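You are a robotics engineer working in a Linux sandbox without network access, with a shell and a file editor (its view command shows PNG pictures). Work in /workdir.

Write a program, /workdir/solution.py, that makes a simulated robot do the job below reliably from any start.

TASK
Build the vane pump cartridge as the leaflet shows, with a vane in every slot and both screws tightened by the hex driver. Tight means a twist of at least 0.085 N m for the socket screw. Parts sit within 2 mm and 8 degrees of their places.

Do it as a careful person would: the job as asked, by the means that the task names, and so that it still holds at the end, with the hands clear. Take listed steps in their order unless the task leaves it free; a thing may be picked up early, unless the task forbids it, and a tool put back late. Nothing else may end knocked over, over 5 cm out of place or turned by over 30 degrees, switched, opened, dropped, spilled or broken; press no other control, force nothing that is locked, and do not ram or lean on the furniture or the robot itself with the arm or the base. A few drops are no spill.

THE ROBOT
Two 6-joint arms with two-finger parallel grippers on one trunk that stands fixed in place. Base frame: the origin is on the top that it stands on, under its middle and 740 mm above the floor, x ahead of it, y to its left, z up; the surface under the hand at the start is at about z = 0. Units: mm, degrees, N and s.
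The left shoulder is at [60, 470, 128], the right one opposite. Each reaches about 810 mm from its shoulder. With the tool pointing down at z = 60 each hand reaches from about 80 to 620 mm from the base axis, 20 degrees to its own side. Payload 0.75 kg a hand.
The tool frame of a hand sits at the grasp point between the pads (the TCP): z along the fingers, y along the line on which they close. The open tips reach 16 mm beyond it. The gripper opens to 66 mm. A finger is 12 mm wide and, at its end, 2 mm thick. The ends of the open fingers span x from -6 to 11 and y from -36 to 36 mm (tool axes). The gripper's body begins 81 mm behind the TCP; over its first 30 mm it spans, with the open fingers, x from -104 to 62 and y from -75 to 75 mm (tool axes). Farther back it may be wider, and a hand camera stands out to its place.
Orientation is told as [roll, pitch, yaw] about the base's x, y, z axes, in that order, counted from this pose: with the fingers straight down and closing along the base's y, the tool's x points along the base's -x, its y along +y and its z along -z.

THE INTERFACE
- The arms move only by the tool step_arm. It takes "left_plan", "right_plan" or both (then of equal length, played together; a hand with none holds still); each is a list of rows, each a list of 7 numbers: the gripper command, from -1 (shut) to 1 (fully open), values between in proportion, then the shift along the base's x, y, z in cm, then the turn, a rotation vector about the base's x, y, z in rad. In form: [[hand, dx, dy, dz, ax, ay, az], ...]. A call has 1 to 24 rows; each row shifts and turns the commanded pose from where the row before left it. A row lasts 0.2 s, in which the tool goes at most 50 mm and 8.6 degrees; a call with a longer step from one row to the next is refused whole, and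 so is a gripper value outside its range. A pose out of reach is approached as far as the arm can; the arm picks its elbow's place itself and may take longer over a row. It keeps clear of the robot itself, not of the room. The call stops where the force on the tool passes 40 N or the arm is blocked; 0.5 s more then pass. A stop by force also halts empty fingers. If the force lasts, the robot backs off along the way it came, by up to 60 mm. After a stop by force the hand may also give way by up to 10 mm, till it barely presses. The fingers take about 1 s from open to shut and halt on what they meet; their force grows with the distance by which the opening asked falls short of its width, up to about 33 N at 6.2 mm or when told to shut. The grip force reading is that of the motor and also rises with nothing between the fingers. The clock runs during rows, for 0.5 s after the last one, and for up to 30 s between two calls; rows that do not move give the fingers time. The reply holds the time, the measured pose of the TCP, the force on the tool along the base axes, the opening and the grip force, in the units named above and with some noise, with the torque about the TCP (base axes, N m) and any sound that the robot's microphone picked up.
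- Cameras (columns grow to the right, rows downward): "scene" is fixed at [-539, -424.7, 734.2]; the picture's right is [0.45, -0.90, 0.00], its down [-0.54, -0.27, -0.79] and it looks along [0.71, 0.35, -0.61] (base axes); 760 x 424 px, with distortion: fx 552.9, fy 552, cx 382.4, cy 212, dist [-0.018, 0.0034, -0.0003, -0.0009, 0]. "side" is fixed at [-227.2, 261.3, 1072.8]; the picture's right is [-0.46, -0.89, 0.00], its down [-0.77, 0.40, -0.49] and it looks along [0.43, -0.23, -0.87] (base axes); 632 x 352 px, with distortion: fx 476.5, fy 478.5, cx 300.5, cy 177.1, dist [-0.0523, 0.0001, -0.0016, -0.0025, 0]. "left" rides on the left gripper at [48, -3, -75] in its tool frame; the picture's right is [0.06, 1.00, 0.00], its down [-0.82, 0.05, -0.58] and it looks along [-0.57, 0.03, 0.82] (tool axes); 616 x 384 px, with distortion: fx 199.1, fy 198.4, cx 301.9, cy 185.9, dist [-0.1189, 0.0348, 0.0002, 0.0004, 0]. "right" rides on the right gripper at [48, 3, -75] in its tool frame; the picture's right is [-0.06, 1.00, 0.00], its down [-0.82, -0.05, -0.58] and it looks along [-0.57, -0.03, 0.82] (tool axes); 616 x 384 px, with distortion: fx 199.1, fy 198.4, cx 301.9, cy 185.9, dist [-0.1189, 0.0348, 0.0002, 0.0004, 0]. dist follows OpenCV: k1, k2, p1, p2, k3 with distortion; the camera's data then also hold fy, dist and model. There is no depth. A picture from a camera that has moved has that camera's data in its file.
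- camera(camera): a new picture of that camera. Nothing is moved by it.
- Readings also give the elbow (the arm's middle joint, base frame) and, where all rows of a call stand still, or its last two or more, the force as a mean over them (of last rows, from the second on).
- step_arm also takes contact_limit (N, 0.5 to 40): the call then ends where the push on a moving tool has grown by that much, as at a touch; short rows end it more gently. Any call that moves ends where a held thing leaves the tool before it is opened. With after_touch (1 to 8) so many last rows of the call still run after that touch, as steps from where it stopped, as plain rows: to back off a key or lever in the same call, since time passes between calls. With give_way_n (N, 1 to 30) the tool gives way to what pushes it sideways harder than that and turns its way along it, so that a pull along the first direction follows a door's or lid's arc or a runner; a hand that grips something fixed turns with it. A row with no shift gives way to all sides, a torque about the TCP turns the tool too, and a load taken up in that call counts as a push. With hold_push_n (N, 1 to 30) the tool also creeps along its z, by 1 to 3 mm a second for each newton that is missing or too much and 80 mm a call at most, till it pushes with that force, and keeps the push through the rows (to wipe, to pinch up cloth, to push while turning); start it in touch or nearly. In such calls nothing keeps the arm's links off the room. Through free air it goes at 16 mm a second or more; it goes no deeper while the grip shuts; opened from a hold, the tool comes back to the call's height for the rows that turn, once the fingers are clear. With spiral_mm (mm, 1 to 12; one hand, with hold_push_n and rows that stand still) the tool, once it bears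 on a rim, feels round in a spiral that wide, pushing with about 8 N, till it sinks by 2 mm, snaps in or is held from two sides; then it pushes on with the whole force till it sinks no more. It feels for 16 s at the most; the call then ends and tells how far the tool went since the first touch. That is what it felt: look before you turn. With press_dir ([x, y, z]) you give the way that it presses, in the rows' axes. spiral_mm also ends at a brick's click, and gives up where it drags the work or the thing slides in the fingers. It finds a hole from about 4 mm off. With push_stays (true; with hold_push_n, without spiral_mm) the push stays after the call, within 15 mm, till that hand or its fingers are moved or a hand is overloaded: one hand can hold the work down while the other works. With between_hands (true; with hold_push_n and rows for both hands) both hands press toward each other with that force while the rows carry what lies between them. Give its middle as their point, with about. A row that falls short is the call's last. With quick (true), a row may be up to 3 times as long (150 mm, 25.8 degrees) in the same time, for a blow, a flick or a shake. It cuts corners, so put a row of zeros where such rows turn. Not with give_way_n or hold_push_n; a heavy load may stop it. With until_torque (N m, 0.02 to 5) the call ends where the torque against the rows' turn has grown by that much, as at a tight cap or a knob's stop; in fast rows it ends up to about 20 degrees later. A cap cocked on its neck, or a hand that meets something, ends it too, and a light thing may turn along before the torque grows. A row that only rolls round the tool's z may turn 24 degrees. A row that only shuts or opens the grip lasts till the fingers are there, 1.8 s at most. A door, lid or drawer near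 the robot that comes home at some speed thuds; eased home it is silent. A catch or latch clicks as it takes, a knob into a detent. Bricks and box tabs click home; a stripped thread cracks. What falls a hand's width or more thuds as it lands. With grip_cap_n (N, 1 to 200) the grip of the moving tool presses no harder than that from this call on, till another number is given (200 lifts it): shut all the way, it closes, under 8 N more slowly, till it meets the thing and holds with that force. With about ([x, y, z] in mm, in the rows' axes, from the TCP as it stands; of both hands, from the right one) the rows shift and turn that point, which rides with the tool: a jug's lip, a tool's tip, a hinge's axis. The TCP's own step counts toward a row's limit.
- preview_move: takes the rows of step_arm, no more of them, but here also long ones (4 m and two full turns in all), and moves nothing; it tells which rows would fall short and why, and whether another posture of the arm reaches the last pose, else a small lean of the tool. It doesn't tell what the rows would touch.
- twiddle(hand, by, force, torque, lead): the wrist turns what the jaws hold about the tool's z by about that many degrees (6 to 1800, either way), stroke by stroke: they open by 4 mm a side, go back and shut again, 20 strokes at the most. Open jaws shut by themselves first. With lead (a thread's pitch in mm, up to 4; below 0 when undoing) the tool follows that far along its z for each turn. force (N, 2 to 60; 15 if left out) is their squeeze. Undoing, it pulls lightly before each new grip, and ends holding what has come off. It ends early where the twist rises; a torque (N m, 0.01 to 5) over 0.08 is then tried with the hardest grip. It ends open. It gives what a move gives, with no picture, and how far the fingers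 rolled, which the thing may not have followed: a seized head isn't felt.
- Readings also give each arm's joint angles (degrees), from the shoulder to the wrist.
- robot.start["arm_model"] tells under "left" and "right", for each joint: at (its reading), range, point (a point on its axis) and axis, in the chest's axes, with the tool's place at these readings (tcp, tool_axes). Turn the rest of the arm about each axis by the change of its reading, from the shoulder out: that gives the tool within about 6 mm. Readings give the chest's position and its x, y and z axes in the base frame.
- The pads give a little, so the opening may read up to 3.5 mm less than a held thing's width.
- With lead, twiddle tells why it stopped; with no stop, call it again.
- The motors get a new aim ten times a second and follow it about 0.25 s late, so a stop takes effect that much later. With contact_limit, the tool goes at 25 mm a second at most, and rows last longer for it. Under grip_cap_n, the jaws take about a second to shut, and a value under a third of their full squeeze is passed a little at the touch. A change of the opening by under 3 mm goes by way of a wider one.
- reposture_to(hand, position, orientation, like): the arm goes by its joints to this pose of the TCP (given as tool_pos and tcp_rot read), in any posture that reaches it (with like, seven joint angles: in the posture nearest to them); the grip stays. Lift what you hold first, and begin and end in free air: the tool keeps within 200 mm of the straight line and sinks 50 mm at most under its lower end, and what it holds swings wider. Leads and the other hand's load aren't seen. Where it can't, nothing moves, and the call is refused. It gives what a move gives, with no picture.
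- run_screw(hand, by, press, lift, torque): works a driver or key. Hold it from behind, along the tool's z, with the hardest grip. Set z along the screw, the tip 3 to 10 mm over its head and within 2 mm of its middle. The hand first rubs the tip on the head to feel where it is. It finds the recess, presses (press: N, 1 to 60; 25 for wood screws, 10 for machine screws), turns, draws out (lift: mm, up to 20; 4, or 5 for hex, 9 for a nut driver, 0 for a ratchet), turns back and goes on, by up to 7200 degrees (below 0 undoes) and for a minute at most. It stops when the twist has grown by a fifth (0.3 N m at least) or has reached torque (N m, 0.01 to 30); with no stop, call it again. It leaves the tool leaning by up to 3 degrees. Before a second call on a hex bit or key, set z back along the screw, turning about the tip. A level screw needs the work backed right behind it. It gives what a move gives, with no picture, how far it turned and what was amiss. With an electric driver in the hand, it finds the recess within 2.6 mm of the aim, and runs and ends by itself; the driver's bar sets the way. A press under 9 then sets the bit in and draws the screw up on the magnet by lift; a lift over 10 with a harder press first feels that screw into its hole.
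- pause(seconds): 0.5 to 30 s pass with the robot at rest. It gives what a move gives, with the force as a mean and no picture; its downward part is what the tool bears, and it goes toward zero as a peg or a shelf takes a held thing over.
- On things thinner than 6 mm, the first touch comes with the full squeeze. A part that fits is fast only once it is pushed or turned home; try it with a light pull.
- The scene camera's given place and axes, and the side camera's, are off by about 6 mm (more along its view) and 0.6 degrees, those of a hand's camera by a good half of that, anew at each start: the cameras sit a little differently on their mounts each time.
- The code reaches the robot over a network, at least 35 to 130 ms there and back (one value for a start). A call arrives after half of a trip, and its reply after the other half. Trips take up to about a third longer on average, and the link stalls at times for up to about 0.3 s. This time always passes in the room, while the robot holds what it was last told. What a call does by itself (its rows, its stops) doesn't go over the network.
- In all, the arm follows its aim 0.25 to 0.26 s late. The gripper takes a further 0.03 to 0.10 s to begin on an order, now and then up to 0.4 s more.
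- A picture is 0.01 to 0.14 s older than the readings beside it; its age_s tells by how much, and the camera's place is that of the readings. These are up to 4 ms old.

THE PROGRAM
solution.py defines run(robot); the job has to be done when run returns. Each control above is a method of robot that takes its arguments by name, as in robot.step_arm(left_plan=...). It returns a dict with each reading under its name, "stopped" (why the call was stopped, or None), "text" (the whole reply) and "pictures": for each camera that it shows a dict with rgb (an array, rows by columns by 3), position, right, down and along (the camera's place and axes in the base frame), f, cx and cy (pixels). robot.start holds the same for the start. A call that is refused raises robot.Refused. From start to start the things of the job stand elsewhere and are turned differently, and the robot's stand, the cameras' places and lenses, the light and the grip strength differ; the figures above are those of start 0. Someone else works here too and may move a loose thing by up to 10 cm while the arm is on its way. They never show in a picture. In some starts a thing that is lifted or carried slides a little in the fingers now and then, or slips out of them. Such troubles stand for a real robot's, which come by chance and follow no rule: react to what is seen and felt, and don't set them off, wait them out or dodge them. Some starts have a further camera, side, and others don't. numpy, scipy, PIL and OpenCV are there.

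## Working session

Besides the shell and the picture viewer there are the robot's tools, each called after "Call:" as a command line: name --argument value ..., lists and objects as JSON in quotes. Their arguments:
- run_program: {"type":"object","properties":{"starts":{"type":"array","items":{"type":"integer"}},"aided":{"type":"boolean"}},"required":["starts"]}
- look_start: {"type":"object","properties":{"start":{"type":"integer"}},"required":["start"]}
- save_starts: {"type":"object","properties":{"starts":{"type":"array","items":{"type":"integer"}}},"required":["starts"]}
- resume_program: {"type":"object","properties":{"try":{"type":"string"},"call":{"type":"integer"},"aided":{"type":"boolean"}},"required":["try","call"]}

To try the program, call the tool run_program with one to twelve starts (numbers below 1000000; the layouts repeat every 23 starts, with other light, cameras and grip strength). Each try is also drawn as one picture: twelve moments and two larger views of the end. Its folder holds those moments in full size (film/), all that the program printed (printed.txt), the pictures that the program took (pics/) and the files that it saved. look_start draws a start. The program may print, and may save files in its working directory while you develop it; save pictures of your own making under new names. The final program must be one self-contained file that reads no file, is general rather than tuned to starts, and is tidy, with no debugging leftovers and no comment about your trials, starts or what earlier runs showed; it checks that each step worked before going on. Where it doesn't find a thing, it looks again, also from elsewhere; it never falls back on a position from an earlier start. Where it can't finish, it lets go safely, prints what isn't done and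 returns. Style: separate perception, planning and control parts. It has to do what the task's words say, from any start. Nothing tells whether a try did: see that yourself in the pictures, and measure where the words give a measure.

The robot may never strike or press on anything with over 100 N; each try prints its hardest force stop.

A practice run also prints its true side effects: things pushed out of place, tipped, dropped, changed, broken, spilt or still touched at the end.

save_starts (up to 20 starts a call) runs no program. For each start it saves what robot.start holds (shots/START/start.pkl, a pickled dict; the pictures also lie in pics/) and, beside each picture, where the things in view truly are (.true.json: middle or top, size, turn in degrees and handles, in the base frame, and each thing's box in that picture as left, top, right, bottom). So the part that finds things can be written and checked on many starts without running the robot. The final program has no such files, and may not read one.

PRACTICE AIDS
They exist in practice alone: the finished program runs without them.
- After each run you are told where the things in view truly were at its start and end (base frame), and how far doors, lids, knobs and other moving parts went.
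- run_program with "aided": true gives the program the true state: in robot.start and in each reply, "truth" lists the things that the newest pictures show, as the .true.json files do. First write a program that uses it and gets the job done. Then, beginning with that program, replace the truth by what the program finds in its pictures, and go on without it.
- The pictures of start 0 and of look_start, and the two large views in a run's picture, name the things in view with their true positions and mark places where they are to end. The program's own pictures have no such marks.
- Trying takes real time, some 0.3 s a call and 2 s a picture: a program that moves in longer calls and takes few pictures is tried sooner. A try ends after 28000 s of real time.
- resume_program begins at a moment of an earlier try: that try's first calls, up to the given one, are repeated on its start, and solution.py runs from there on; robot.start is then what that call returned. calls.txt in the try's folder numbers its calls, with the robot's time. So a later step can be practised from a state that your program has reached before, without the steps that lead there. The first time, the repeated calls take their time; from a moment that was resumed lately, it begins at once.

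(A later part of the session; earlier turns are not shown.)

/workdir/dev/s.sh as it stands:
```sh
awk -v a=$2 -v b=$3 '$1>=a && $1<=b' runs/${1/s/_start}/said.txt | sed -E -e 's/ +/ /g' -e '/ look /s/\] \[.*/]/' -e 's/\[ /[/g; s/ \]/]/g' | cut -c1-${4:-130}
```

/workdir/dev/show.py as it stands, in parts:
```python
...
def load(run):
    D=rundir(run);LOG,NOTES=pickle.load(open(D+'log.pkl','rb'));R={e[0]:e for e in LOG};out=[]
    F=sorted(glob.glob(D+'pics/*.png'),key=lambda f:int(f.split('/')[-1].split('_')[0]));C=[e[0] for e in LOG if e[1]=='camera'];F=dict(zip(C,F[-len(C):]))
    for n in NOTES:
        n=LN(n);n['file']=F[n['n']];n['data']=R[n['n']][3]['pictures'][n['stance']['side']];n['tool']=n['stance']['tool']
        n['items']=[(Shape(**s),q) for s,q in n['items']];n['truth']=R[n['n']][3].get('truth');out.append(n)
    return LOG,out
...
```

```bash
cd /workdir && cat src/d_w_held.py; sed -n '/^def refine/,$p' src/c_vision.py; grep -n "SHARE =" src/*.py; sed -n '1,60p' src/d_search.py
```

```text
# ============================================================================
# PERCEPTION: THE THING IN THE HAND
# Its pose is given in the tool frame, together with whether all of it could be measured.
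# ============================================================================

DISC_SIZES = {"port plate": DISC_RADIUS, "cam ring": DISC_RADIUS, "rotor": ROTOR_RADIUS, "top plate": DISC_RADIUS}
ROD_CONTRAST = 22.0  # a rod's end shows plainly if its colour differs by this much from what lies behind it
DRIVER_CAP = Shape([arc(8.7, 0, span=(start, start + 360)) for start in (0, 6)])


def held_disc(picture, name, pose):
    """A disc is sought where it was, then wherever it can have slid or tipped to in the fingers."""
    tool, shape, pads = picture.stance.tool, SHAPES[name], frame((TIP_X, 0, TIP_Z - 5))
    covariance = np.diag([1.5, 1.5, 1.5, 1.5, 1.5, 2.5]) ** 2
    fit = locate(picture, shape, tool @ pose, covariance, DISC_SIZES[name])
    if fit.share < FINE_SHARE:
        guesses = [tool @ pads @ frame((0, 0, slide), (0, tip, 0)) @ inv(pads) @ pose
                   for slide in (-4, 0, 4, 8) for tip in symmetric_range(28, 7)]
        fit = better(fit, [refine(picture, shape, guess, 2 * covariance, guess) for guess in guesses])
    say('  held', name, fit.hits, fit.shown, step_between(pose, inv(tool) @ fit.pose))  # dev
    return (inv(tool) @ fit.pose, True) if fit.share > GOOD_SHARE else (pose, False)


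def strip(picture, pixels, across, along):
    """The colours at the pixels, each as a mean over these shifts to the right and down."""
    return np.mean([cv2.remap(picture.smooth, np.float32(pixels + shift)[None], None, cv2.INTER_CUBIC)[0]
                    for shift in itertools.product(across, along)], 0)


def rod_end(picture, line, half_width):
    """The pixel at which a thin rod ends, on a line of pixels that runs up along it, and how plainly."""
    colours = partial(strip, picture)

    def contrast(pixels, along):
        middle = colours(pixels, (-1, 0, 1), along)
        return np.minimum(*(norm(middle - colours(pixels, [sign * (half_width + 1.8)], along), axis=1)
                            for sign in (-1, 1)))

    ending = np.max([contrast(line + (aside, 0), (1.5, 2.5, 3.5, 4.5))
                     - 3 * contrast(line + (aside, 0), (-1.5, -2.5, -3.5)) for aside in (-1.5, 0, 1.5)], 0)
    end = line[ending.argmax()]
    shifts = symmetric_range(0.8 * half_width, 0.1)[:, None] * (1, 0)
    flanks = [norm(colours(end + shifts, [side + 1.5], range(2, 10))
                   - colours(end + shifts, [side - 1.5], range(2, 10)), axis=1) for side in (-half_width, half_width)]
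    line = line + shifts[np.prod(flanks, 0).argmax()]
    edge = norm(colours(line, (-1, 0, 1), [0.75]) - colours(line, (-1, 0, 1), [-0.75]), axis=1)
    return line[(edge * (abs(line[:, 1] - end[1]) < 2)).argmax()], ending.max()


def point_at(picture, pixel, z):
    """The point of the tool frame at this z that shows at the pixel."""
    point = np.array([0, 0, z], float)
    for _ in range(4):
        near = picture.project(carried(picture.stance.tool, point + np.array([(0, 0, 0), (1, 0, 0), (0, 1, 0)])))
        point[:2] += np.linalg.solve((near[1:] - near[0]).T, pixel - near[0])
    return point


def rod_tip(picture, radius, guess, reach):
    """The middle of a held rod's free end, sought at the z of a guess, and whether it shows plainly."""
    tool, rim = picture.stance.tool, np.array([radius - 0.2, 0, 0])
    line = picture.project(carried(tool, symmetric_range(reach, 0.1)[:, None] * (1, 0, 0) + rim + guess))
    middle, flank = picture.project(carried(tool, np.array([(0, 0, 0), (0, radius, 0)]) + guess))
    pixel, contrast = rod_end(picture, line, norm(flank - middle))
    rod_tip.contrast = contrast  # dev
    return point_at(picture, pixel, guess[2]) - rim, contrast > ROD_CONTRAST


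def rod_pose(pose, foot, toward):
    """A rod's pose moved to a new foot and leant toward a point, without spinning it."""
    lean = np.cross(pose[:3, 2], (toward - foot) / norm(toward - foot))
    return nudged(pose, np.r_[foot - pose[:3, 3], np.degrees(lean)])


def driver_cap(picture, pose):
    """The middle of the cap of the driver's handle in the tool frame, or None."""
    tool = picture.stance.tool
    cap = tool @ pose @ upright(z=DRIVER_LENGTH)
    shifts = itertools.product(symmetric_range(9, 0.7), symmetric_range(4, 0.7), symmetric_range(12, 1))
    shifts = np.array(list(shifts)) @ tool[:3, :3].T
    start = frame(shifts[picture.match(DRIVER_CAP, cap, shifts, slack=4).argmax()]) @ cap
    fit = refine(picture, DRIVER_CAP, start, np.diag([2, 2, 2, 2, 2, 0.1]) ** 2, start, (4, 3, 2, 1.5))
    say('  cap', fit.hits, fit.shown)  # dev
    return (inv(tool) @ fit.pose)[:3, 3] if fit.share > GOOD_SHARE else None


def handle_end(picture, z):
    """Roughly the middle of the lower end of the driver's handle, where its orange stops, at this z."""
    middles = symmetric_range(9, 0.1)[:, None] * (1, 0, 0) + (0, 0, z)
    line = picture.project(carried(picture.stance.tool, middles + (HANDLE_RADIUS - 2, 0, 0)))
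    drop = strip(picture, line, range(-3, 4), [1]) - strip(picture, line, range(-3, 4), [-1])
    return middles[(drop[:, 0] - drop[:, 1]).argmax()]


def held_driver(picture, pose):
    """The handle's cap tells how far the driver has slid, and the bit's end how it leans."""
    cap = driver_cap(picture, pose)
    top = carried(pose, (0, 0, DRIVER_LENGTH)) if cap is None else cap
    guess = top + (handle_end(picture, top[2] + HANDLE_LENGTH) - top) * DRIVER_LENGTH / HANDLE_LENGTH
    tip, plain = rod_tip(picture, BIT_RADIUS, guess, 8 if cap is None else 3)
    say('  held driver', tip, guess, round(rod_tip.contrast))  # dev
    return rod_pose(pose, tip, top), plain


def held_screw(picture, pose):
    """A screw that has been pushed swings about its head."""
    head = carried(pose, (0, 0, (SHANK_LENGTH + SCREW_LENGTH) / 2))
    tip, plain = rod_tip(picture, SHANK_RADIUS, (head[0], *pose[1:3, 3]), 13)
    say('  held screw', pose[:3, 3], tip, round(rod_tip.contrast))  # dev
    return rod_pose(pose, tip, head), plain


RODS = {"hex driver": held_driver, "screw": held_screw}


def hide_held(picture, name, pose):
    pose, before = picture.stance.tool @ pose, picture.free.copy()
    for piece in BODIES[name]:
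        picture.hide_solid(carried(pose, piece))
    if name == "cam ring":
        for z in (0, RING_HEIGHT):
            bore = picture.project(carried(pose, arc(BORE_RADIUS - 1.5, z, oval=BORE_OVAL)[:, :3]))
            before &= cv2.fillPoly(np.zeros_like(before), [np.int32(bore + 0.5)], 1)
        picture.free |= before


def refine(picture, shape, prior, covariance, start, reaches=(6, 4, 3, 2, 1.5, 1.5)):
    """Draws the shape's edges onto the picture's, within what the prior allows."""
    fit = Fit(start, np.zeros(6), np.zeros((6, 6)))
    firmness = inv(covariance)
    for reach in reaches:
        points, tangents = picture.samples(shape, fit.pose)
        shown = picture.shows(points)
        if shown.sum() < 6:
            return Fit(start, np.zeros(6), np.zeros((6, 6)))
        points = points[shown]
        pixels, along = picture.trace(points, tangents[shown])
        way, found = picture.nearest_edges(pixels, along, reach)
        by_shift = ((picture.project(points + 0.1 * np.eye(3)[:, None]) - pixels)
                    * np.c_[-along[:, 1], along[:, 0]]).sum(2).T / 0.1
        slopes = np.c_[by_shift, np.radians(np.cross(points - fit.pose[:3, 3], by_shift))]
        to_prior, step = step_between(fit.pose, prior), np.zeros(6)
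        for _ in range(4):
            trust = found / (1 + ((way - slopes @ step) / (0.4 * reach)) ** 2) ** 2
            weighted = slopes.T * trust / (EDGE_NOISE * reach / 1.5) ** 2
            weight = weighted @ slopes
            step = np.linalg.solve(weight + firmness, weighted @ way + firmness @ to_prior)
        hits = found & (abs(way - slopes @ step) < 0.7)
        weight += 1e-4 * np.eye(6)
        own_step = np.linalg.solve(weight, weighted @ (way - slopes @ step))
        fit = Fit(nudged(fit.pose, step), own_step, weight, int(hits.sum()), len(points))
    return fit


def better(fit, rivals, margin=1.12):
    """The fit, unless one of its rivals is clearly better."""
    rival = max(rivals, key=lambda rival: rival.hits)
    return rival if rival.share > GOOD_SHARE and rival.hits > margin * fit.hits + 8 else fit


def locate(picture, shape, prior, covariance, size):
    """The best fit of a standing shape within about three deviations of the prior."""
    spread = 3 * np.sqrt(np.diag(covariance))
    pitch = 3 * norm(prior[:3, 3] - picture.camera[:3, 3]) / picture.data["f"]
    shifts = np.array(list(itertools.product(
        *map(symmetric_range, np.minimum(spread[:3], (40, 40, 10)), (pitch, pitch, 10)))))
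    guesses = []
    for turn in symmetric_range(min(spread[5], 90), np.degrees(1.5 * pitch / size)):
        scores = picture.match(shape, prior @ upright(yaw=turn), shifts, slack=5)
        guesses += [(scores[i], *shifts[i], turn) for i in np.argsort(-scores)[:4]]
    starts = []
    for _, *guess in sorted(guesses, reverse=True):
        distances = (norm(np.subtract(guess, other) * (1, 1, 1, np.radians(size))) for other in starts)
        if len(starts) < 5 and all(distance > 2.5 * pitch for distance in distances):
            starts.append(guess)
    fits = [refine(picture, shape, prior, covariance, frame(shift) @ prior @ upright(yaw=turn))
            for *shift, turn in starts]
    fits.append(refine(picture, shape, prior, covariance, prior, (3, 2, 1.5, 1.5)))

    def merit(fit):
        strayed = step_between(prior, fit.pose)
        return fit.hits / (fit.shown + 40) - min(0.1, 0.005 * strayed @ np.linalg.solve(covariance, strayed))

    return max(fits, key=merit)


def best_turn(picture, shape, pose, half_range, play=0.2):
    """The best fit of a shape that may turn about its own axis, and shift by its play."""
    turns = symmetric_range(half_range, 1.5)
    scores = [picture.match(shape, pose @ upright(yaw=turn), (0, 0, 0), slack=2.5)[0] for turn in turns]
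    start = pose @ upright(yaw=turns[np.argmax(scores)])
    covariance = np.diag([play, play, 0.2, 0.1, 0.1, 3]) ** 2
    return refine(picture, shape, start, covariance, start, (2 + play, 2, 1.5, 1.5))


def fit_mount(side, shots):
    """Where the camera truly sits on the hand, from pictures of the fingers at known openings."""
    nominal = CAMERA_MOUNTS[side]
    lens = frame(nominal[:3, 3])
    prior, covariance = lens, np.diag(MOUNT_SPREAD ** 2)
    for data, opening in shots:
        picture, shape = Picture(data, nominal), finger_shape(opening).at(inv(lens))
        spread = 3.2 * np.sqrt(np.diag(covariance))
        shifts = np.array(list(itertools.product(*(symmetric_range(s, 0.8) for s in spread[:3]))))
        best = shifts[np.argsort(-picture.match(shape, prior, shifts, slack=3))[:40:8]]
        fit = max((refine(picture, shape, prior, covariance, frame(shift) @ prior, (3, 2, 1.5, 1, 1))
                   for shift in best), key=lambda fit: fit.hits)
        if fit.share < 0.6:
            return None
        prior, covariance = fit.pose, inv(inv(covariance) + fit.weight)
    return lens @ inv(prior) @ nominal


src/c_vision.py:14:FINE_SHARE, GOOD_SHARE, FAIR_SHARE = 0.65, 0.55, 0.47  # of a fitted shape's samples that lie on edges
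# ============================================================================
# PERCEPTION: FINDING THINGS ANYWHERE ON THE BENCH
# ============================================================================

BENCH_X, BENCH_Y = (-180.0, 420.0), (-480.0, 480.0)
BLUE, STEEL, BRASS, ORANGE = (-9, -0.45), (-0.4, 0.12), (0.1, 9), (0.45, 9)  # ranges of tint


def patch_ring(radius, z):
    return arc(radius, z)[::4, :3]


def patch_rows(length, y, z):
    return np.array(list(itertools.product(np.linspace(8 - length / 2, length / 2 - 8, 7), (-y, y), [z])))


@dataclass
class Looks:
    """How a thing looks: its edges, its radius, the turn after which it looks the same
    again, and patches (points, range of tint)."""
    shape: Shape
    size: float
    period: float
    patches: list

    def tint_share(self, picture, pose, shifts=(0, 0, 0)):
        """The share of the patches' visible points that have their tint, for each shift."""
        right = shown = 0
        for points, (low, high) in self.patches:
            where = picture.index(picture.project(carried(pose, points) + np.reshape(shifts, (-1, 1, 3))))
            tint, free = picture.tint[where], picture.free[where]
            right, shown = right + (free * (tint > low) * (tint < high)).sum(1), shown + free.sum(1)
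        return right / (shown + 1)

    def guesses(self, picture, pose, shifts):
        """The best (score, shifted pose), in a list that is empty if the tints are wrong everywhere."""
        tints = self.tint_share(picture, pose, shifts)
        shifts, tints = shifts[tints > 0.4], tints[tints > 0.4]
        if not len(shifts):
            return []
        scores = picture.match(self.shape, pose, shifts, slack=4, most=70) * (1 + tints)
        return [(scores.max(), frame(shifts[scores.argmax()]) @ pose)]

    def merit(self, picture, fit):
        return fit.hits / (fit.shown + 40) * (0.5 + 0.5 * self.tint_share(picture, fit.pose)[0])


def distinct(guesses, count, spacing):
    """The best of the (score, pose) guesses that lie apart."""
    chosen = []
    for score, pose in sorted(guesses, key=lambda guess: -guess[0]):
        if len(chosen) < count and all(offset(pose, other) > spacing for _, other in chosen):
            chosen.append((score, pose))
    return chosen


def rough_poses(picture, looks, taken):
    """The most promising poses of a standing thing in a picture, away from the taken spots."""
    tile = 60.0
    shifts = np.array(list(itertools.product(*[symmetric_range(tile / 2, 4)] * 2, [0])))
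```

```bash
cd /workdir && for d in runs/04[345]_start* runs/064_start*; do g=$(grep -m1 "TAKE cam ring" $d/said.txt | awk '{print $5,$6}'); f=$(grep -A14 -m1 "TAKE cam ring" $d/said.txt | grep -m1 gripped | awk '{print $3,$4}'); echo "${d#runs/} $g $f $(grep -m1 'held cam ring' $d/said.txt | sed -E 's/ +/ /g; s/.*ring//') $(grep 'held cam ring' $d/said.txt | awk '{printf "%d ",100*$5/$6}')"; done | sed 's/_start/s/' | cut -c1-130; python3 dev/show.py 064s131 n=173,175,177,192,196,198,211,213 box=165,30,445,270 sc=1.5 cols=4
```

```text
043s100 left 3 16.8 32.5  138 176 [ 0.74 0.56 -0.42 -0.37 0.39 1.11] 78 80 79 80 79 
043s101 left 2 16.8 31.6  115 164 [-2.61 0.21 -0.07 0.21 0.58 5.06] 70 66 72 77 
043s102 left 3 17.0 25.2  113 172 [ 0.49 0.36 0.74 -0.8 0.42 0.96] 65 65 64 72 
043s37 left 1 17.0 25.2  122 179 [ 0.83 0.51 0.08 -0.41 0.09 1.89] 68 67 74 78 71 
043s85 left 2 16.8 31.8  57 156 [-3.27 -1.71 -0.89 -3.28 -1.12 0.03] 36 64 79 80 
043s93 right 3 16.8 33.0  133 177 [ 1.77 -0.02 0.05 0.25 -0.07 1.82] 75 74 80 74 83 
043s94 left 1 16.9 26.3  108 163 [ 0.13 0.38 0.29 0.33 -0.83 -0.83] 66 63 64 74 
043s95 right 2 16.8 32.3  126 166 [-2.9 -0.07 -0.72 0.2 0.61 4.86] 75 75 76 77 
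043s96 left 2 16.7 33.6  143 165 [-3.75 0.11 -0.02 0.04 0.33 6.11] 86 81 81 83 
043s97 left 1 17.1 30.0  127 165 [ 1.49 0.59 -0.36 -0.41 0.32 3.26] 76 78 79 80 83 
043s98 left 1 16.8 33.1  119 176 [ 0.95 0.44 -0.19 -0.51 0.33 0.57] 67 66 69 75 66 
043s99 left 3 17.1 25.1  121 173 [ 0.46 0.23 -0.05 -0.75 -0.8 3.1 ] 69 73 76 80 77 
044s103 right 0 16.7 32.1  105 161 [-4. 0.24 0.54 0.12 -0.15 5.47] 65 69 66 67 73 
044s104 right 2 16.8 32.7  117 162 [-3.36 0.18 -0.07 0.37 0.43 4.95] 72 71 76 
044s105 left 3 16.9 33.2  131 176 [ 0.59 0.43 1.8 -0.35 1.74 -1.01] 74 73 72 73 73 
044s106 left 1 16.9 23.9  136 183 [ 1.24 0.56 0.26 -0.41 0.32 1.79] 74 68 72 70 
044s107 left 16 17.0 29.7  122 148 [-4.97 0.1 -0.94 -2.12 -0.23 5.21] 82 86 88 90 
044s108 left 2 16.8 32.8  60 164 [-4.65 -0.86 -0.34 -2.16 -0.35 -0.57] 36 83 80 83 
044s109 left 5 15.7 30.1  141 173 [-1.21 0.54 -0.28 -0.21 0.84 -3.11] 81 79 79 85 
044s110 right 1 17.1 27.1  127 165 [ 0.97 0.37 0.01 -0.08 0.02 1.41] 76 80 83 84 
044s111 left 0 16.8 27.2  104 162 [-4.15 0.02 0.59 0.47 0.38 7.4 ] 64 66 65 74 
044s112 left 1 17.0 30.2  124 176 [ 1.48 0.61 -0.39 -0.61 1.08 2.09] 70 67 69 64 
044s113 left 3 16.9 29.6  122 177 [ 1.85 0.59 -0.65 -0.63 1.27 2. ] 68 68 75 67 70 
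044s114 right 2 16.7 22.4  105 169 [-3.39 0.1 0.8 -0.27 -0.28 3.77] 62 68 61 77 
045s115 right 1 16.8 33.1  137 175 [ 1.7 0.38 -0.16 -0.04 0.17 2.35] 78 77 72 72 74 
045s116 right 3 17.1 24.5  136 174 [ 0.86 0.3 0.16 -0.13 0.18 0.83] 78 80 84 
045s117 left 1 16.8 32.6  128 182 [ 1.25 0.51 0.24 -0.47 0.62 0.96] 70 67 70 67 
045s118 right 2 16.9 33.4  140 173 [-2.91 -0.01 -0.19 0.03 0.58 4.52] 80 82 79 79 
045s119 left 1 16.8 33.0  121 176 [ 0.83 0.58 -0.32 -0.22 1.19 0.97] 68 71 72 67 
045s120 left 1 17.1 24.4  119 172 [ 1.39 0.52 -0.4 -0.2 0.38 2.38] 69 68 73 77 67 
045s121 left 1 17.0 32.8  118 169 [ 0.49 0.45 -0. -0.55 0.59 1.08] 69 75 72 74 75 
045s122 left 3 17.1 25.0  133 187 [ 1.35 0.34 -0.39 -0.11 0.4 2.16] 71 70 69 71 73 
045s123 left 3 16.6 32.5  130 183 [ 1.35 0.28 -0.75 0.04 0.6 1.34] 71 65 71 75 67 
045s124 left 0 16.7 33.0  103 164 [-3.38 -0.03 2.36 0.41 3.64 8.19] 62 70 66 75 
045s125 left 3 16.8 33.2  117 181 [ 0.6 0.4 -0.19 -0.24 0.33 2.03] 64 68 69 75 
045s126 right 2 16.8 33.4  112 153 [-3.77 -0.1 -0.54 0.04 0.01 5.89] 73 72 82 79 85 
064s107 left 8 17.0 30.0  122 163 [-2.73 0.6 0.39 -0.49 0.48 -5.39] 74 74 76 72 
064s112 left 1 17.0 29.9  119 173 [ 1.8 0.6 -0.54 -0.38 0.41 3.27] 68 63 68 66 
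064s113 left 1 16.9 30.3  125 175 [ 1.03 0.46 -0.33 -0.23 0.41 0.68] 71 71 75 68 73 
064s125 left 3 16.8 33.4  119 180 [ 0.23 0.22 0.2 -0.43 0.11 0.38] 66 65 64 75 
064s127 right 2 16.9 33.3  108 159 [-4.04 -0.07 -0.11 0.27 -0.01 5.71] 67 70 78 
064s128 left 3 16.9 25.4  116 166 [ 1.18 0.51 -0.21 -0.23 0.85 2.02] 69 68 63 64 68 
064s129 left 1 16.9 31.2  136 182 [ 1.2 0.56 0.09 -0.32 0.33 1.8 ] 74 76 78 71 
064s130 left 8 17.0 23.8  123 166 [ 1.24 0.18 -0. -0.17 -0.34 -0.63] 74 78 80 
064s131 left 2 16.8 24.0  67 162 [-4.21 -1.06 -0.46 -2.13 -0.56 -0.71] 41 38 65 75 84 41 42 84 88 82 87 
064s132 left 5 15.5 33.2  117 167 [-0.21 0.59 -0.78 -0.26 0.49 -2.89] 70 70 75 75 78 
064s89 left 1 17.0 33.1  142 167 [ 1.86 0.69 -0.15 -0.59 0.36 3.17] 85 81 78 83 
064s90 left 3 17.0 30.0  131 163 [ 0.87 0.54 0.21 -0.17 0.16 1.98] 80 75 82 82 81 
```

View /workdir/v/a.png

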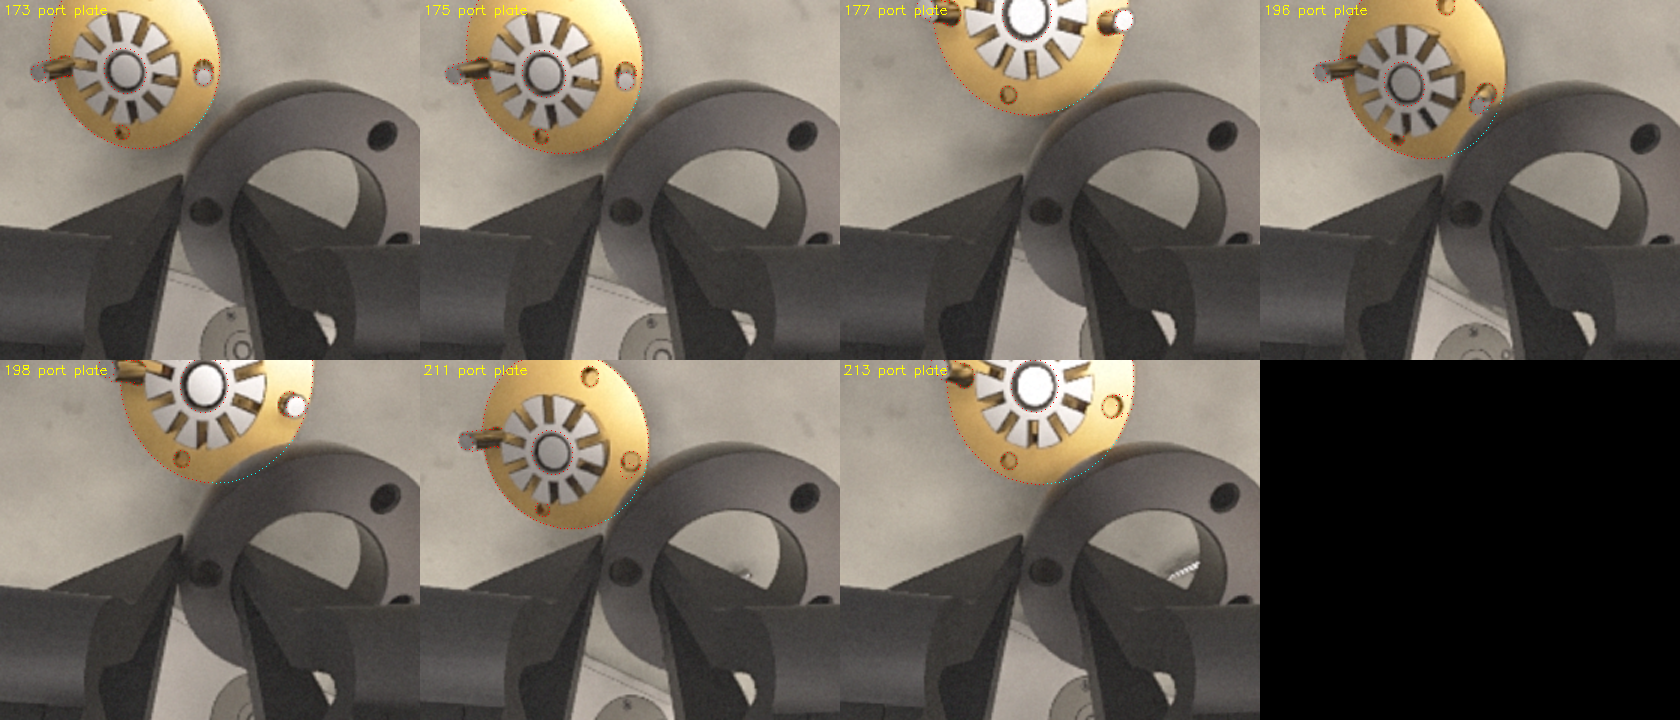

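```bash
cd /workdir && sed -n '60,114p' src/d_search.py; grep -n -A12 "^RING_FACE\|^TOP_FACE\|^HOLES\|def holes" src/b_shapes.py | head -70; cat dev/off.py | head -20; nproc
```

```text
    shifts = np.array(list(itertools.product(*[symmetric_range(tile / 2, 4)] * 2, [0])))
    turns = np.arange(0, looks.period, 6 if looks.size > DISC_RADIUS else looks.period / 3)
    guesses = []
    for x, y in itertools.product(np.arange(*BENCH_X, tile) + tile / 2, np.arange(*BENCH_Y, tile) + tile / 2):
        if norm(picture.camera[:2, 3] - (x, y)) > max(1.15 * picture.camera[2, 3], 220):
            continue
        near = shifts[picture.shows(shifts + (x, y, 10))]
        for spot in taken:
            near = near[norm(near[:, :2] + (x, y) - spot, axis=1) > DISC_RADIUS]
        for turn in turns if len(near) else ():
            guesses += looks.guesses(picture, upright(x, y, 0, turn), near)
    return distinct(guesses, 2, 30)


def rightly_turned(picture, looks, fit, covariance):
    """A disc's rim fits at any turn; this is the fit at the turn where its holes agree too."""
    start = best_turn(picture, looks.shape, fit.pose, looks.period / 2).pose
    return refine(picture, looks.shape, start, covariance, start, (3, 2, 1.5, 1.5))


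def buried(points, discs):
    """Tells for each point whether it lies deep inside one of the discs, given by the middles of their tops."""
    way = np.reshape(points, (-1, 1, 3)) - np.reshape(discs, (-1, 3))
    return ((norm(way[..., :2], axis=2) < 25) & (way[..., 2] < -7)).any(1)


def best_of(looks, rough, spread, discs=()):
    """The best fit that one of the rough (picture, pose) leads to, as (merit, picture, fit)."""
    covariance = np.diag([*spread, 3 if looks.size > DISC_RADIUS else looks.period / 6]) ** 2
    found = [(0.0, None, None)]
    for picture, pose in rough:
        fits = [locate(picture, looks.shape, turned(pose, turn), covariance, looks.size)
                for turn in np.arange(0, looks.period, 180)]
        if looks.size <= DISC_RADIUS:
            fits.append(rightly_turned(picture, looks, fits[0], covariance))
        found += [(looks.merit(picture, fit), picture, fit) for fit in fits if not buried(fit.pose[:3, 3], discs)]
    return max(found, key=lambda candidate: candidate[0])


def find_standing(pictures, looks, taken):
    rough = sorted(((score, picture, pose) for picture in pictures
                    for score, pose in rough_poses(picture, looks, taken)), key=lambda guess: -guess[0])
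    return best_of(looks, [guess[1:] for guess in rough[:6]], (3, 3, 6, 2.5, 2.5))


def find_fallen(picture, looks, spot, discs):
    """Seeks a disc round a spot, where it may lie on other discs or lean against things."""
    shifts = np.array(list(itertools.product(*[symmetric_range(110, 4)] * 2, range(0, 49, 12))))
    shifts = shifts[~buried(shifts + (*spot, 0), discs)]
    tilts = [(0, 0)] + [polar(lean, way) for lean in (15, 30) for way in range(0, 360, 900 // lean)]
    guesses = [guess for tilt in tilts for turn in np.arange(3) * looks.period / 3
               for guess in looks.guesses(picture, frame((*spot, 0), (*tilt, 0)) @ upright(yaw=turn), shifts)]
    return best_of(looks, [(picture, pose) for _, pose in distinct(guesses, 14, 8)], (3, 3, 10, 10, 10), discs)


125:RING_FACE = Shape(hole_mouths(RING_HEIGHT, 5.15, 4.27) + [arc(26.6, RING_HEIGHT, oval=BORE_OVAL)])
126:TOP_FACE = Shape(hole_mouths(FLANGE_HEIGHT, 5.07, 4.11) + [arc(HUB_RADIUS, HUB_TOP), arc(9.16, HUB_TOP)],
127-                 posts=[(0, 0, HUB_RADIUS, FLANGE_HEIGHT, HUB_TOP)])
128-ROTOR_BORE = Shape([arc(9.2, RING_HEIGHT)], drums=[(0, 0, ROTOR_RADIUS, 0, RING_HEIGHT)])
129-ROTOR_SLOTS = around(Shape([arc(ROTOR_RADIUS, RING_HEIGHT, span=(8, 28)),
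130-                            segment((12.4, -1.5, RING_HEIGHT), (12.4, 1.5, RING_HEIGHT))]
131-                           + [segment((13, y, RING_HEIGHT), (23, y, RING_HEIGHT)) for y in (-2.42, 2.42)]),
132-                     SLOT_ANGLES)
133-SHAPES = {
134-    "port plate": PORT_FACE + disc_wall(PORT_HEIGHT),
135-    "cam ring": RING_FACE + disc_wall(RING_HEIGHT, 41.9)
136-    + Shape([arc(BORE_RADIUS, 1.0, oval=BORE_OVAL, facing=-1)]),
137-    "top plate": TOP_FACE + disc_wall(FLANGE_HEIGHT),
138-    "rotor": ROTOR_BORE + ROTOR_SLOTS
import glob,pickle,time,sys
for f in sorted(glob.glob('/workdir/src/[a-y]_*.py')): exec(compile(open(f).read(),f,'exec'))
np.set_printoptions(suppress=True,precision=2,linewidth=200)
def toolof(rd,h):
    M=np.eye(4);M[:3,:3]=Rotation.from_euler('xyz',rd[h+'_tcp_rot'],degrees=True).as_matrix();M[:3,3]=rd[h+'_tool_pos'];return M@DOWN
def draw(pic,items,box=None,sc=2,size=(240,170),label=''):
    if box is None:
        c=pic.project(carried(items[0][1],(0,0,15))) ;x=int(np.clip(c[0]-size[0]/2,0,616-size[0]));y=int(np.clip(c[1]-size[1]/2,0,384-size[1]));box=(x,y,x+size[0],y+size[1])
    im=np.uint8(255*(pic.rgb/255)**.75)[box[1]:box[3],box[0]:box[2],::-1];im=cv2.resize(np.ascontiguousarray(im),None,fx=sc,fy=sc,interpolation=cv2.INTER_CUBIC)
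    for (shape,pose),col in zip(items,((0,0,255),(0,255,0),(255,0,255))*9):
        P,_=pic.samples(shape,pose)
        for (u,v),s in zip(pic.project(P),pic.shows(P)): cv2.circle(im,(int((u-box[0]+.5)*sc),int((v-box[1]+.5)*sc)),0 if sc<3 else 1,col if s else (255,255,0),-1)
    cv2.putText(im,label,(3,14),0,.45,(0,255,255),1)
    return im
def grid(ims,cols,out='/workdir/v/a.png'):
    ims=list(ims);H=max(i.shape[0] for i in ims);W=max(i.shape[1] for i in ims)
    ims=[np.pad(i,((0,H-i.shape[0]),(0,W-i.shape[1]),(0,0))) for i in ims]
    while len(ims)%cols: ims.append(ims[0]*0)
    cv2.imwrite(out,np.vstack([np.hstack(ims[i:i+cols]) for i in range(0,len(ims),cols)]))
2
```

```bash
cd /workdir && bash dev/s.sh 064s131 914 1068 200 | grep -v -E " settled|cap "
```

```text
 914 == step 21 tighten screw 2 t 1466.7
 922 TIGHTEN 1 30 165 free 0.26
 925 held driver [-8.61 0.63 95.57] [-6.9 0.46 95.57] 98
 925 look port plate 213 286 [0.96 1.25 -0.83 0.23 0.18 0.23]
 938 STROKE 165.0 [-8.6 0.6 95.6] dz [0. -0.2 -2.9] lag [[0.0, 0.16, -0.04, 0.06], [0.0, 0.01, -0.01, 0.02]] [(16, -131)]
 939 reached 53.7 [-0.94 1.04] misses 0 floor 54.5
 945 held driver [0.61 0.87 96.07] [-4.97 0.45 96.07] 7
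 945 look port plate 221 275 [-0.57 0.64 -0.59 0.05 0.25 0.17]
 947 held driver [-11.31 -0.58 96.1] [-4.97 0.45 96.1] 13
 947 look port plate 173 232 [-0.04 0.02 -0.58 -0.45 0.33 -0.08]
 949 held driver [-10.23 -0.66 96.86] [-5.49 0.46 96.86] 6
 949 look port plate 235 279 [0.54 -0.17 0.08 0.41 0.13 -0.14]
 954 STROKE 239.0 [-10.2 -0.7 96.9] dz [0. 0. -4.8] lag [[0.0, 0.21], [0.0, 0.02]] [(16, -131)]
 955 reached 45.1 [3.5 -0.19] misses 0 floor 53.7
 961 held driver [2.09 -1.53 97.5] [-5.64 0.46 97.5] -1
 961 look port plate 204 270 [-0.81 -0.01 -0.33 0.01 0.1 0.07]
 963 held driver [-10.91 -1.78 97.51] [-5.45 0.46 97.51] 4
 963 look port plate 163 230 [0.05 0.29 -0.4 -0.24 -0.02 -0.]
 966 held driver [1.65 -1.62 98.22] [-5.97 0.47 98.22] 5
 966 look port plate 231 279 [0.01 0.22 0.13 0.22 0.26 -0.21]
 969 look port plate 172 231 [-0.05 0.49 -0.01 0.12 0.2 -0.1]
 974 STROKE 239.0 [1.7 -1.6 98.2] dz [0. 0. 0.] lag [[0], [0]] [(16, -131)]
 975 reached 44.9 [-0.45 -0.31] misses 1 floor 52.2
 980 held driver [-3.06 -1.65 98.23] [-5.99 0.47 98.23] -2
 980 look port plate 232 300 [-0.68 0.06 -0.01 0.33 0.11 -0.05]
 982 held driver [-2.35 -1.73 98.36] [-5.98 0.47 98.36] 4
 982 look port plate 190 258 [-0.19 -0.03 -0.2 -0.16 0.04 0.09]
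 985 look port plate 172 229 [0.27 0.08 -0.14 0.13 0.2 0.11]
 987 STROKE 239.0 [-2.4 -1.7 98.4] dz [0. 0. 0.] lag [[0], [0]] [(16, -131)]
 988 reached 43.5 [-0.41 -0.19] misses 2 floor 50.7
 994 held driver [-4.76 -1.66 98.46] [-6.19 0.47 98.46] 7
 994 look port plate 225 291 [-0.71 0.11 0.12 0.12 0.12 -0.07]
 996 held driver [-4.96 -1.66 98.68] [-6.39 0.47 98.68] 3
 996 look port plate 185 245 [-0.07 0.17 0.03 -0.29 0.03 0.14]
 998 held driver [-2.46 -1.56 98.91] [-6.58 0.47 98.91] 1
 998 look port plate 227 279 [-0.22 -0.23 -0.1 0.21 0.06 -0.1]
1000 look port plate 156 229 [0.05 -0.09 -0.06 0.03 0.04 0.13]
1013 STROKE 313.0 [-2.5 -1.6 98.9] dz [0. 0. -3.4] lag [[0.0, -0.05], [0.0, 0.03]] [(16, -131)]
1014 reached 42.1 [6.56 -1.02] misses 3 floor 49.5
1019 held driver [-3.42 -1.65 99.02] [-5.95 0.47 99.02] 13
1019 look port plate 223 285 [-0.64 0.27 -0.3 0.17 0.08 0.]
1021 held driver [-8.41 -1.68 99.16] [-5.94 0.48 99.16] 5
1021 look port plate 188 241 [-0.04 -0.17 -0.18 -0.25 -0.11 0.01]
1023 held driver [-0.1 -1.63 99.63] [-6.52 0.48 99.63] 4
1023 look port plate 223 279 [-0.18 -0.1 0.26 0.2 0.13 -0.07]
1025 look port plate 168 226 [0.19 0.46 -0.08 0.12 0.21 -0.03]
1028 STROKE 313.0 [-0.1 -1.6 99.6] dz [0. 0. 0.] lag [[0], [0]] [(16, -131)]
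1029 reached 41.3 [-0.52 0.7] misses 4 floor 49.5
1034 held driver [-14.19 -1.72 99.67] [-6.32 0.48 99.67] 0
1034 look port plate 230 292 [-0.82 0.08 0.13 0.22 0.19 -0.09]
1036 held driver [-5.75 -1.66 100.72] [-6.98 0.49 100.72] 4
1036 look port plate 190 245 [-0.04 -0.29 -0.29 -0.28 -0.02 -0.02]
1038 held driver [-13.85 -1.72 100.99] [-7.18 0.49 100.99] -6
1038 look port plate 227 279 [-0.19 -0.03 -0.23 0.15 0.08 -0.06]
1038 SETBACK regrip
1038 INSERT hex driver 3
1043 held driver [-8.54 -1.68 101.98] [-7.67 0.51 101.98] -12
1043 look screw block 95 107 [0.33 -1.87 0.09 -0.25 0.11 -0.1]
1045 held driver [-10.51 -1.7 102.43] [-7.84 0.51 102.43] 5
1045 look screw block 87 89 [0.2 -0.27 0.1 0.02 -0.08 -0.03]
1047 look screw block 93 99 [0.55 -0.65 0.19 0.08 0.06 -0.02]
1061 lowered 33.2 30.4 34.8 [1.5, -0.6, 11.4]
1062 !! {'heard': 'thud, thud'}
1064 TAKE hex driver right 0 2
1067 look screw block 112 120 [-0.08 -0.14 0.27 0.08 -0. 0.12]
```

```bash
cd /workdir && python3 dev/show.py 064s131 n=925,945,947,949,961,1043 raw=1 box=230,60,380,384 sc=2 cols=6; bash dev/s.sh 064s131 620 945 200 | grep -E "cap |held driver|STROKE|TAKE|grip" | cut -c1-90 | tail -42; python3 - <<'E'
import pickle
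L,N=pickle.load(open('runs/064_start131/log.pkl','rb'))
for n,name,k,q in L:
    T=q.get('truth',[])
    if n in (908,925,945,947,961,1043,1047):
        print(n,q['right_tool_pos'] if 'right_tool_pos' in q else '',q.get('right_tcp_rot'),[(t['name'][:4],[int(c) for c in t['centre']],t.get('yaw'),t.get('tilt')) for t in T if t['name'] in('hex driver',)])
E
```

```text
 645 cap 47 54
 645 held driver [-2.66 -1.03 97.11] [-1.78 -0.69 97.11] 74
 656 STROKE 315.0 [-2.7 -1. 97.1] dz [0. -0.8 -2.] lag [[0.18, 0.08, 0.08, 0.18], [0.04, 0
 663 cap 46 54
 663 held driver [-5.84 -1.53 95.82] [-4.57 -1.03 95.82] 83
 675 STROKE 630.0 [-5.8 -1.5 95.8] dz [0. -1.6 -3.1] lag [[-0.11, 0.19, -0.11, -0.21], [-0
 682 cap 45 54
 682 held driver [-3.48 -3.42 93.72] [-2.75 -2.43 93.72] 83
 700 STROKE 945.0 [-3.5 -3.4 93.7] dz [0. -1.5 -2.8] lag [[-0.11, 0.09, -0.11, 0.09], [0.0
 707 cap 45 54
 707 held driver [-1.17 -2.69 91.69] [-0.9 -2.12 91.69] 71
 720 STROKE 1167.0 [-1.2 -2.7 91.7] dz [0. -0.1 -8.9] lag [[0.0, 0.25, -0.15, 0.15], [0.0,
 727 cap 47 54
 727 held driver [-2. -0.05 91.21] [-1.5 -0.05 91.21] 78
 738 STROKE 1482.0 [-2. -0.1 91.2] dz [0. -0.5 -2.1] lag [[0.1, 0.0, 0.0, -0.2], [0.02, 0.
 747 cap 45 54
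 747 held driver [-2.37 -1.19 89.77] [-1.69 -0.95 89.77] 82
 761 STROKE 1797.0 [-2.4 -1.2 89.8] dz [0. -4.6 -5.2] lag [[0.12, -0.08, 0.22, 0.12], [0.0
 767 cap 41 54
 767 held driver [-0.22 -3. 87.91] [-0.25 -2.45 87.91] 84
 767 SETBACK regrip
 771 cap 41 54
 771 held driver [-0.2 -2.85 87.83] [-0.53 -2.29 87.83] 117
 785 TAKE hex driver right 0 2
 794 gripped 22.2 23.8 [0.3 -0.18 -0.83 -0.11 0.23 0.15]
 805 cap 47 54
 805 held driver [-2.9 0.04 97.51] [-1.99 -0.04 97.51] 82
 836 STROKE 2112.0 [-2.9 0. 97.5] dz [0. -1. -2.1] lag [[0.35, 0.05, 0.15, 0.65], [0.02, -
 843 cap 44 54
 843 held driver [-4.17 -1.65 95.87] [-3.01 -1.15 95.87] 77
 853 STROKE 2138.0 [-4.2 -1.6 95.9] dz [0. -0.4 -0.5] lag [[0.0, 0.79, 0.99, 1.29], [0.0, 
 859 cap 48 54
 859 held driver [-5.89 -0.3 95.75] [-4.29 -0.21 95.75] 76
 889 STROKE 2453.0 [-5.9 -0.3 95.8] dz [0. -6.2 -6.] lag [[0.11, 0.11, 0.01, 0.21], [0.01,
 897 cap 43 52
 897 held driver [-5.97 0.54 95.64] [-4.85 0.28 95.64] 83
 910 STROKE 2481.0 [-6. 0.5 95.6] dz [0. -2.1 -2.2] lag [[0.0, 0.03, 1.33], [0.0, 0.0, 0.2
 925 cap 35 47
 925 held driver [-8.61 0.63 95.57] [-6.9 0.46 95.57] 98
 938 STROKE 165.0 [-8.6 0.6 95.6] dz [0. -0.2 -2.9] lag [[0.0, 0.16, -0.04, 0.06], [0.0, 0
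 945 cap 22 54
 945 held driver [0.61 0.87 96.07] [-4.97 0.45 96.07] 7
908 [122.2, 38.8, 143.0] [1.8, 1.3, -116.3] []
925  None []
945  None []
947  None []
961  None []
1043  None []
1047  None []
```

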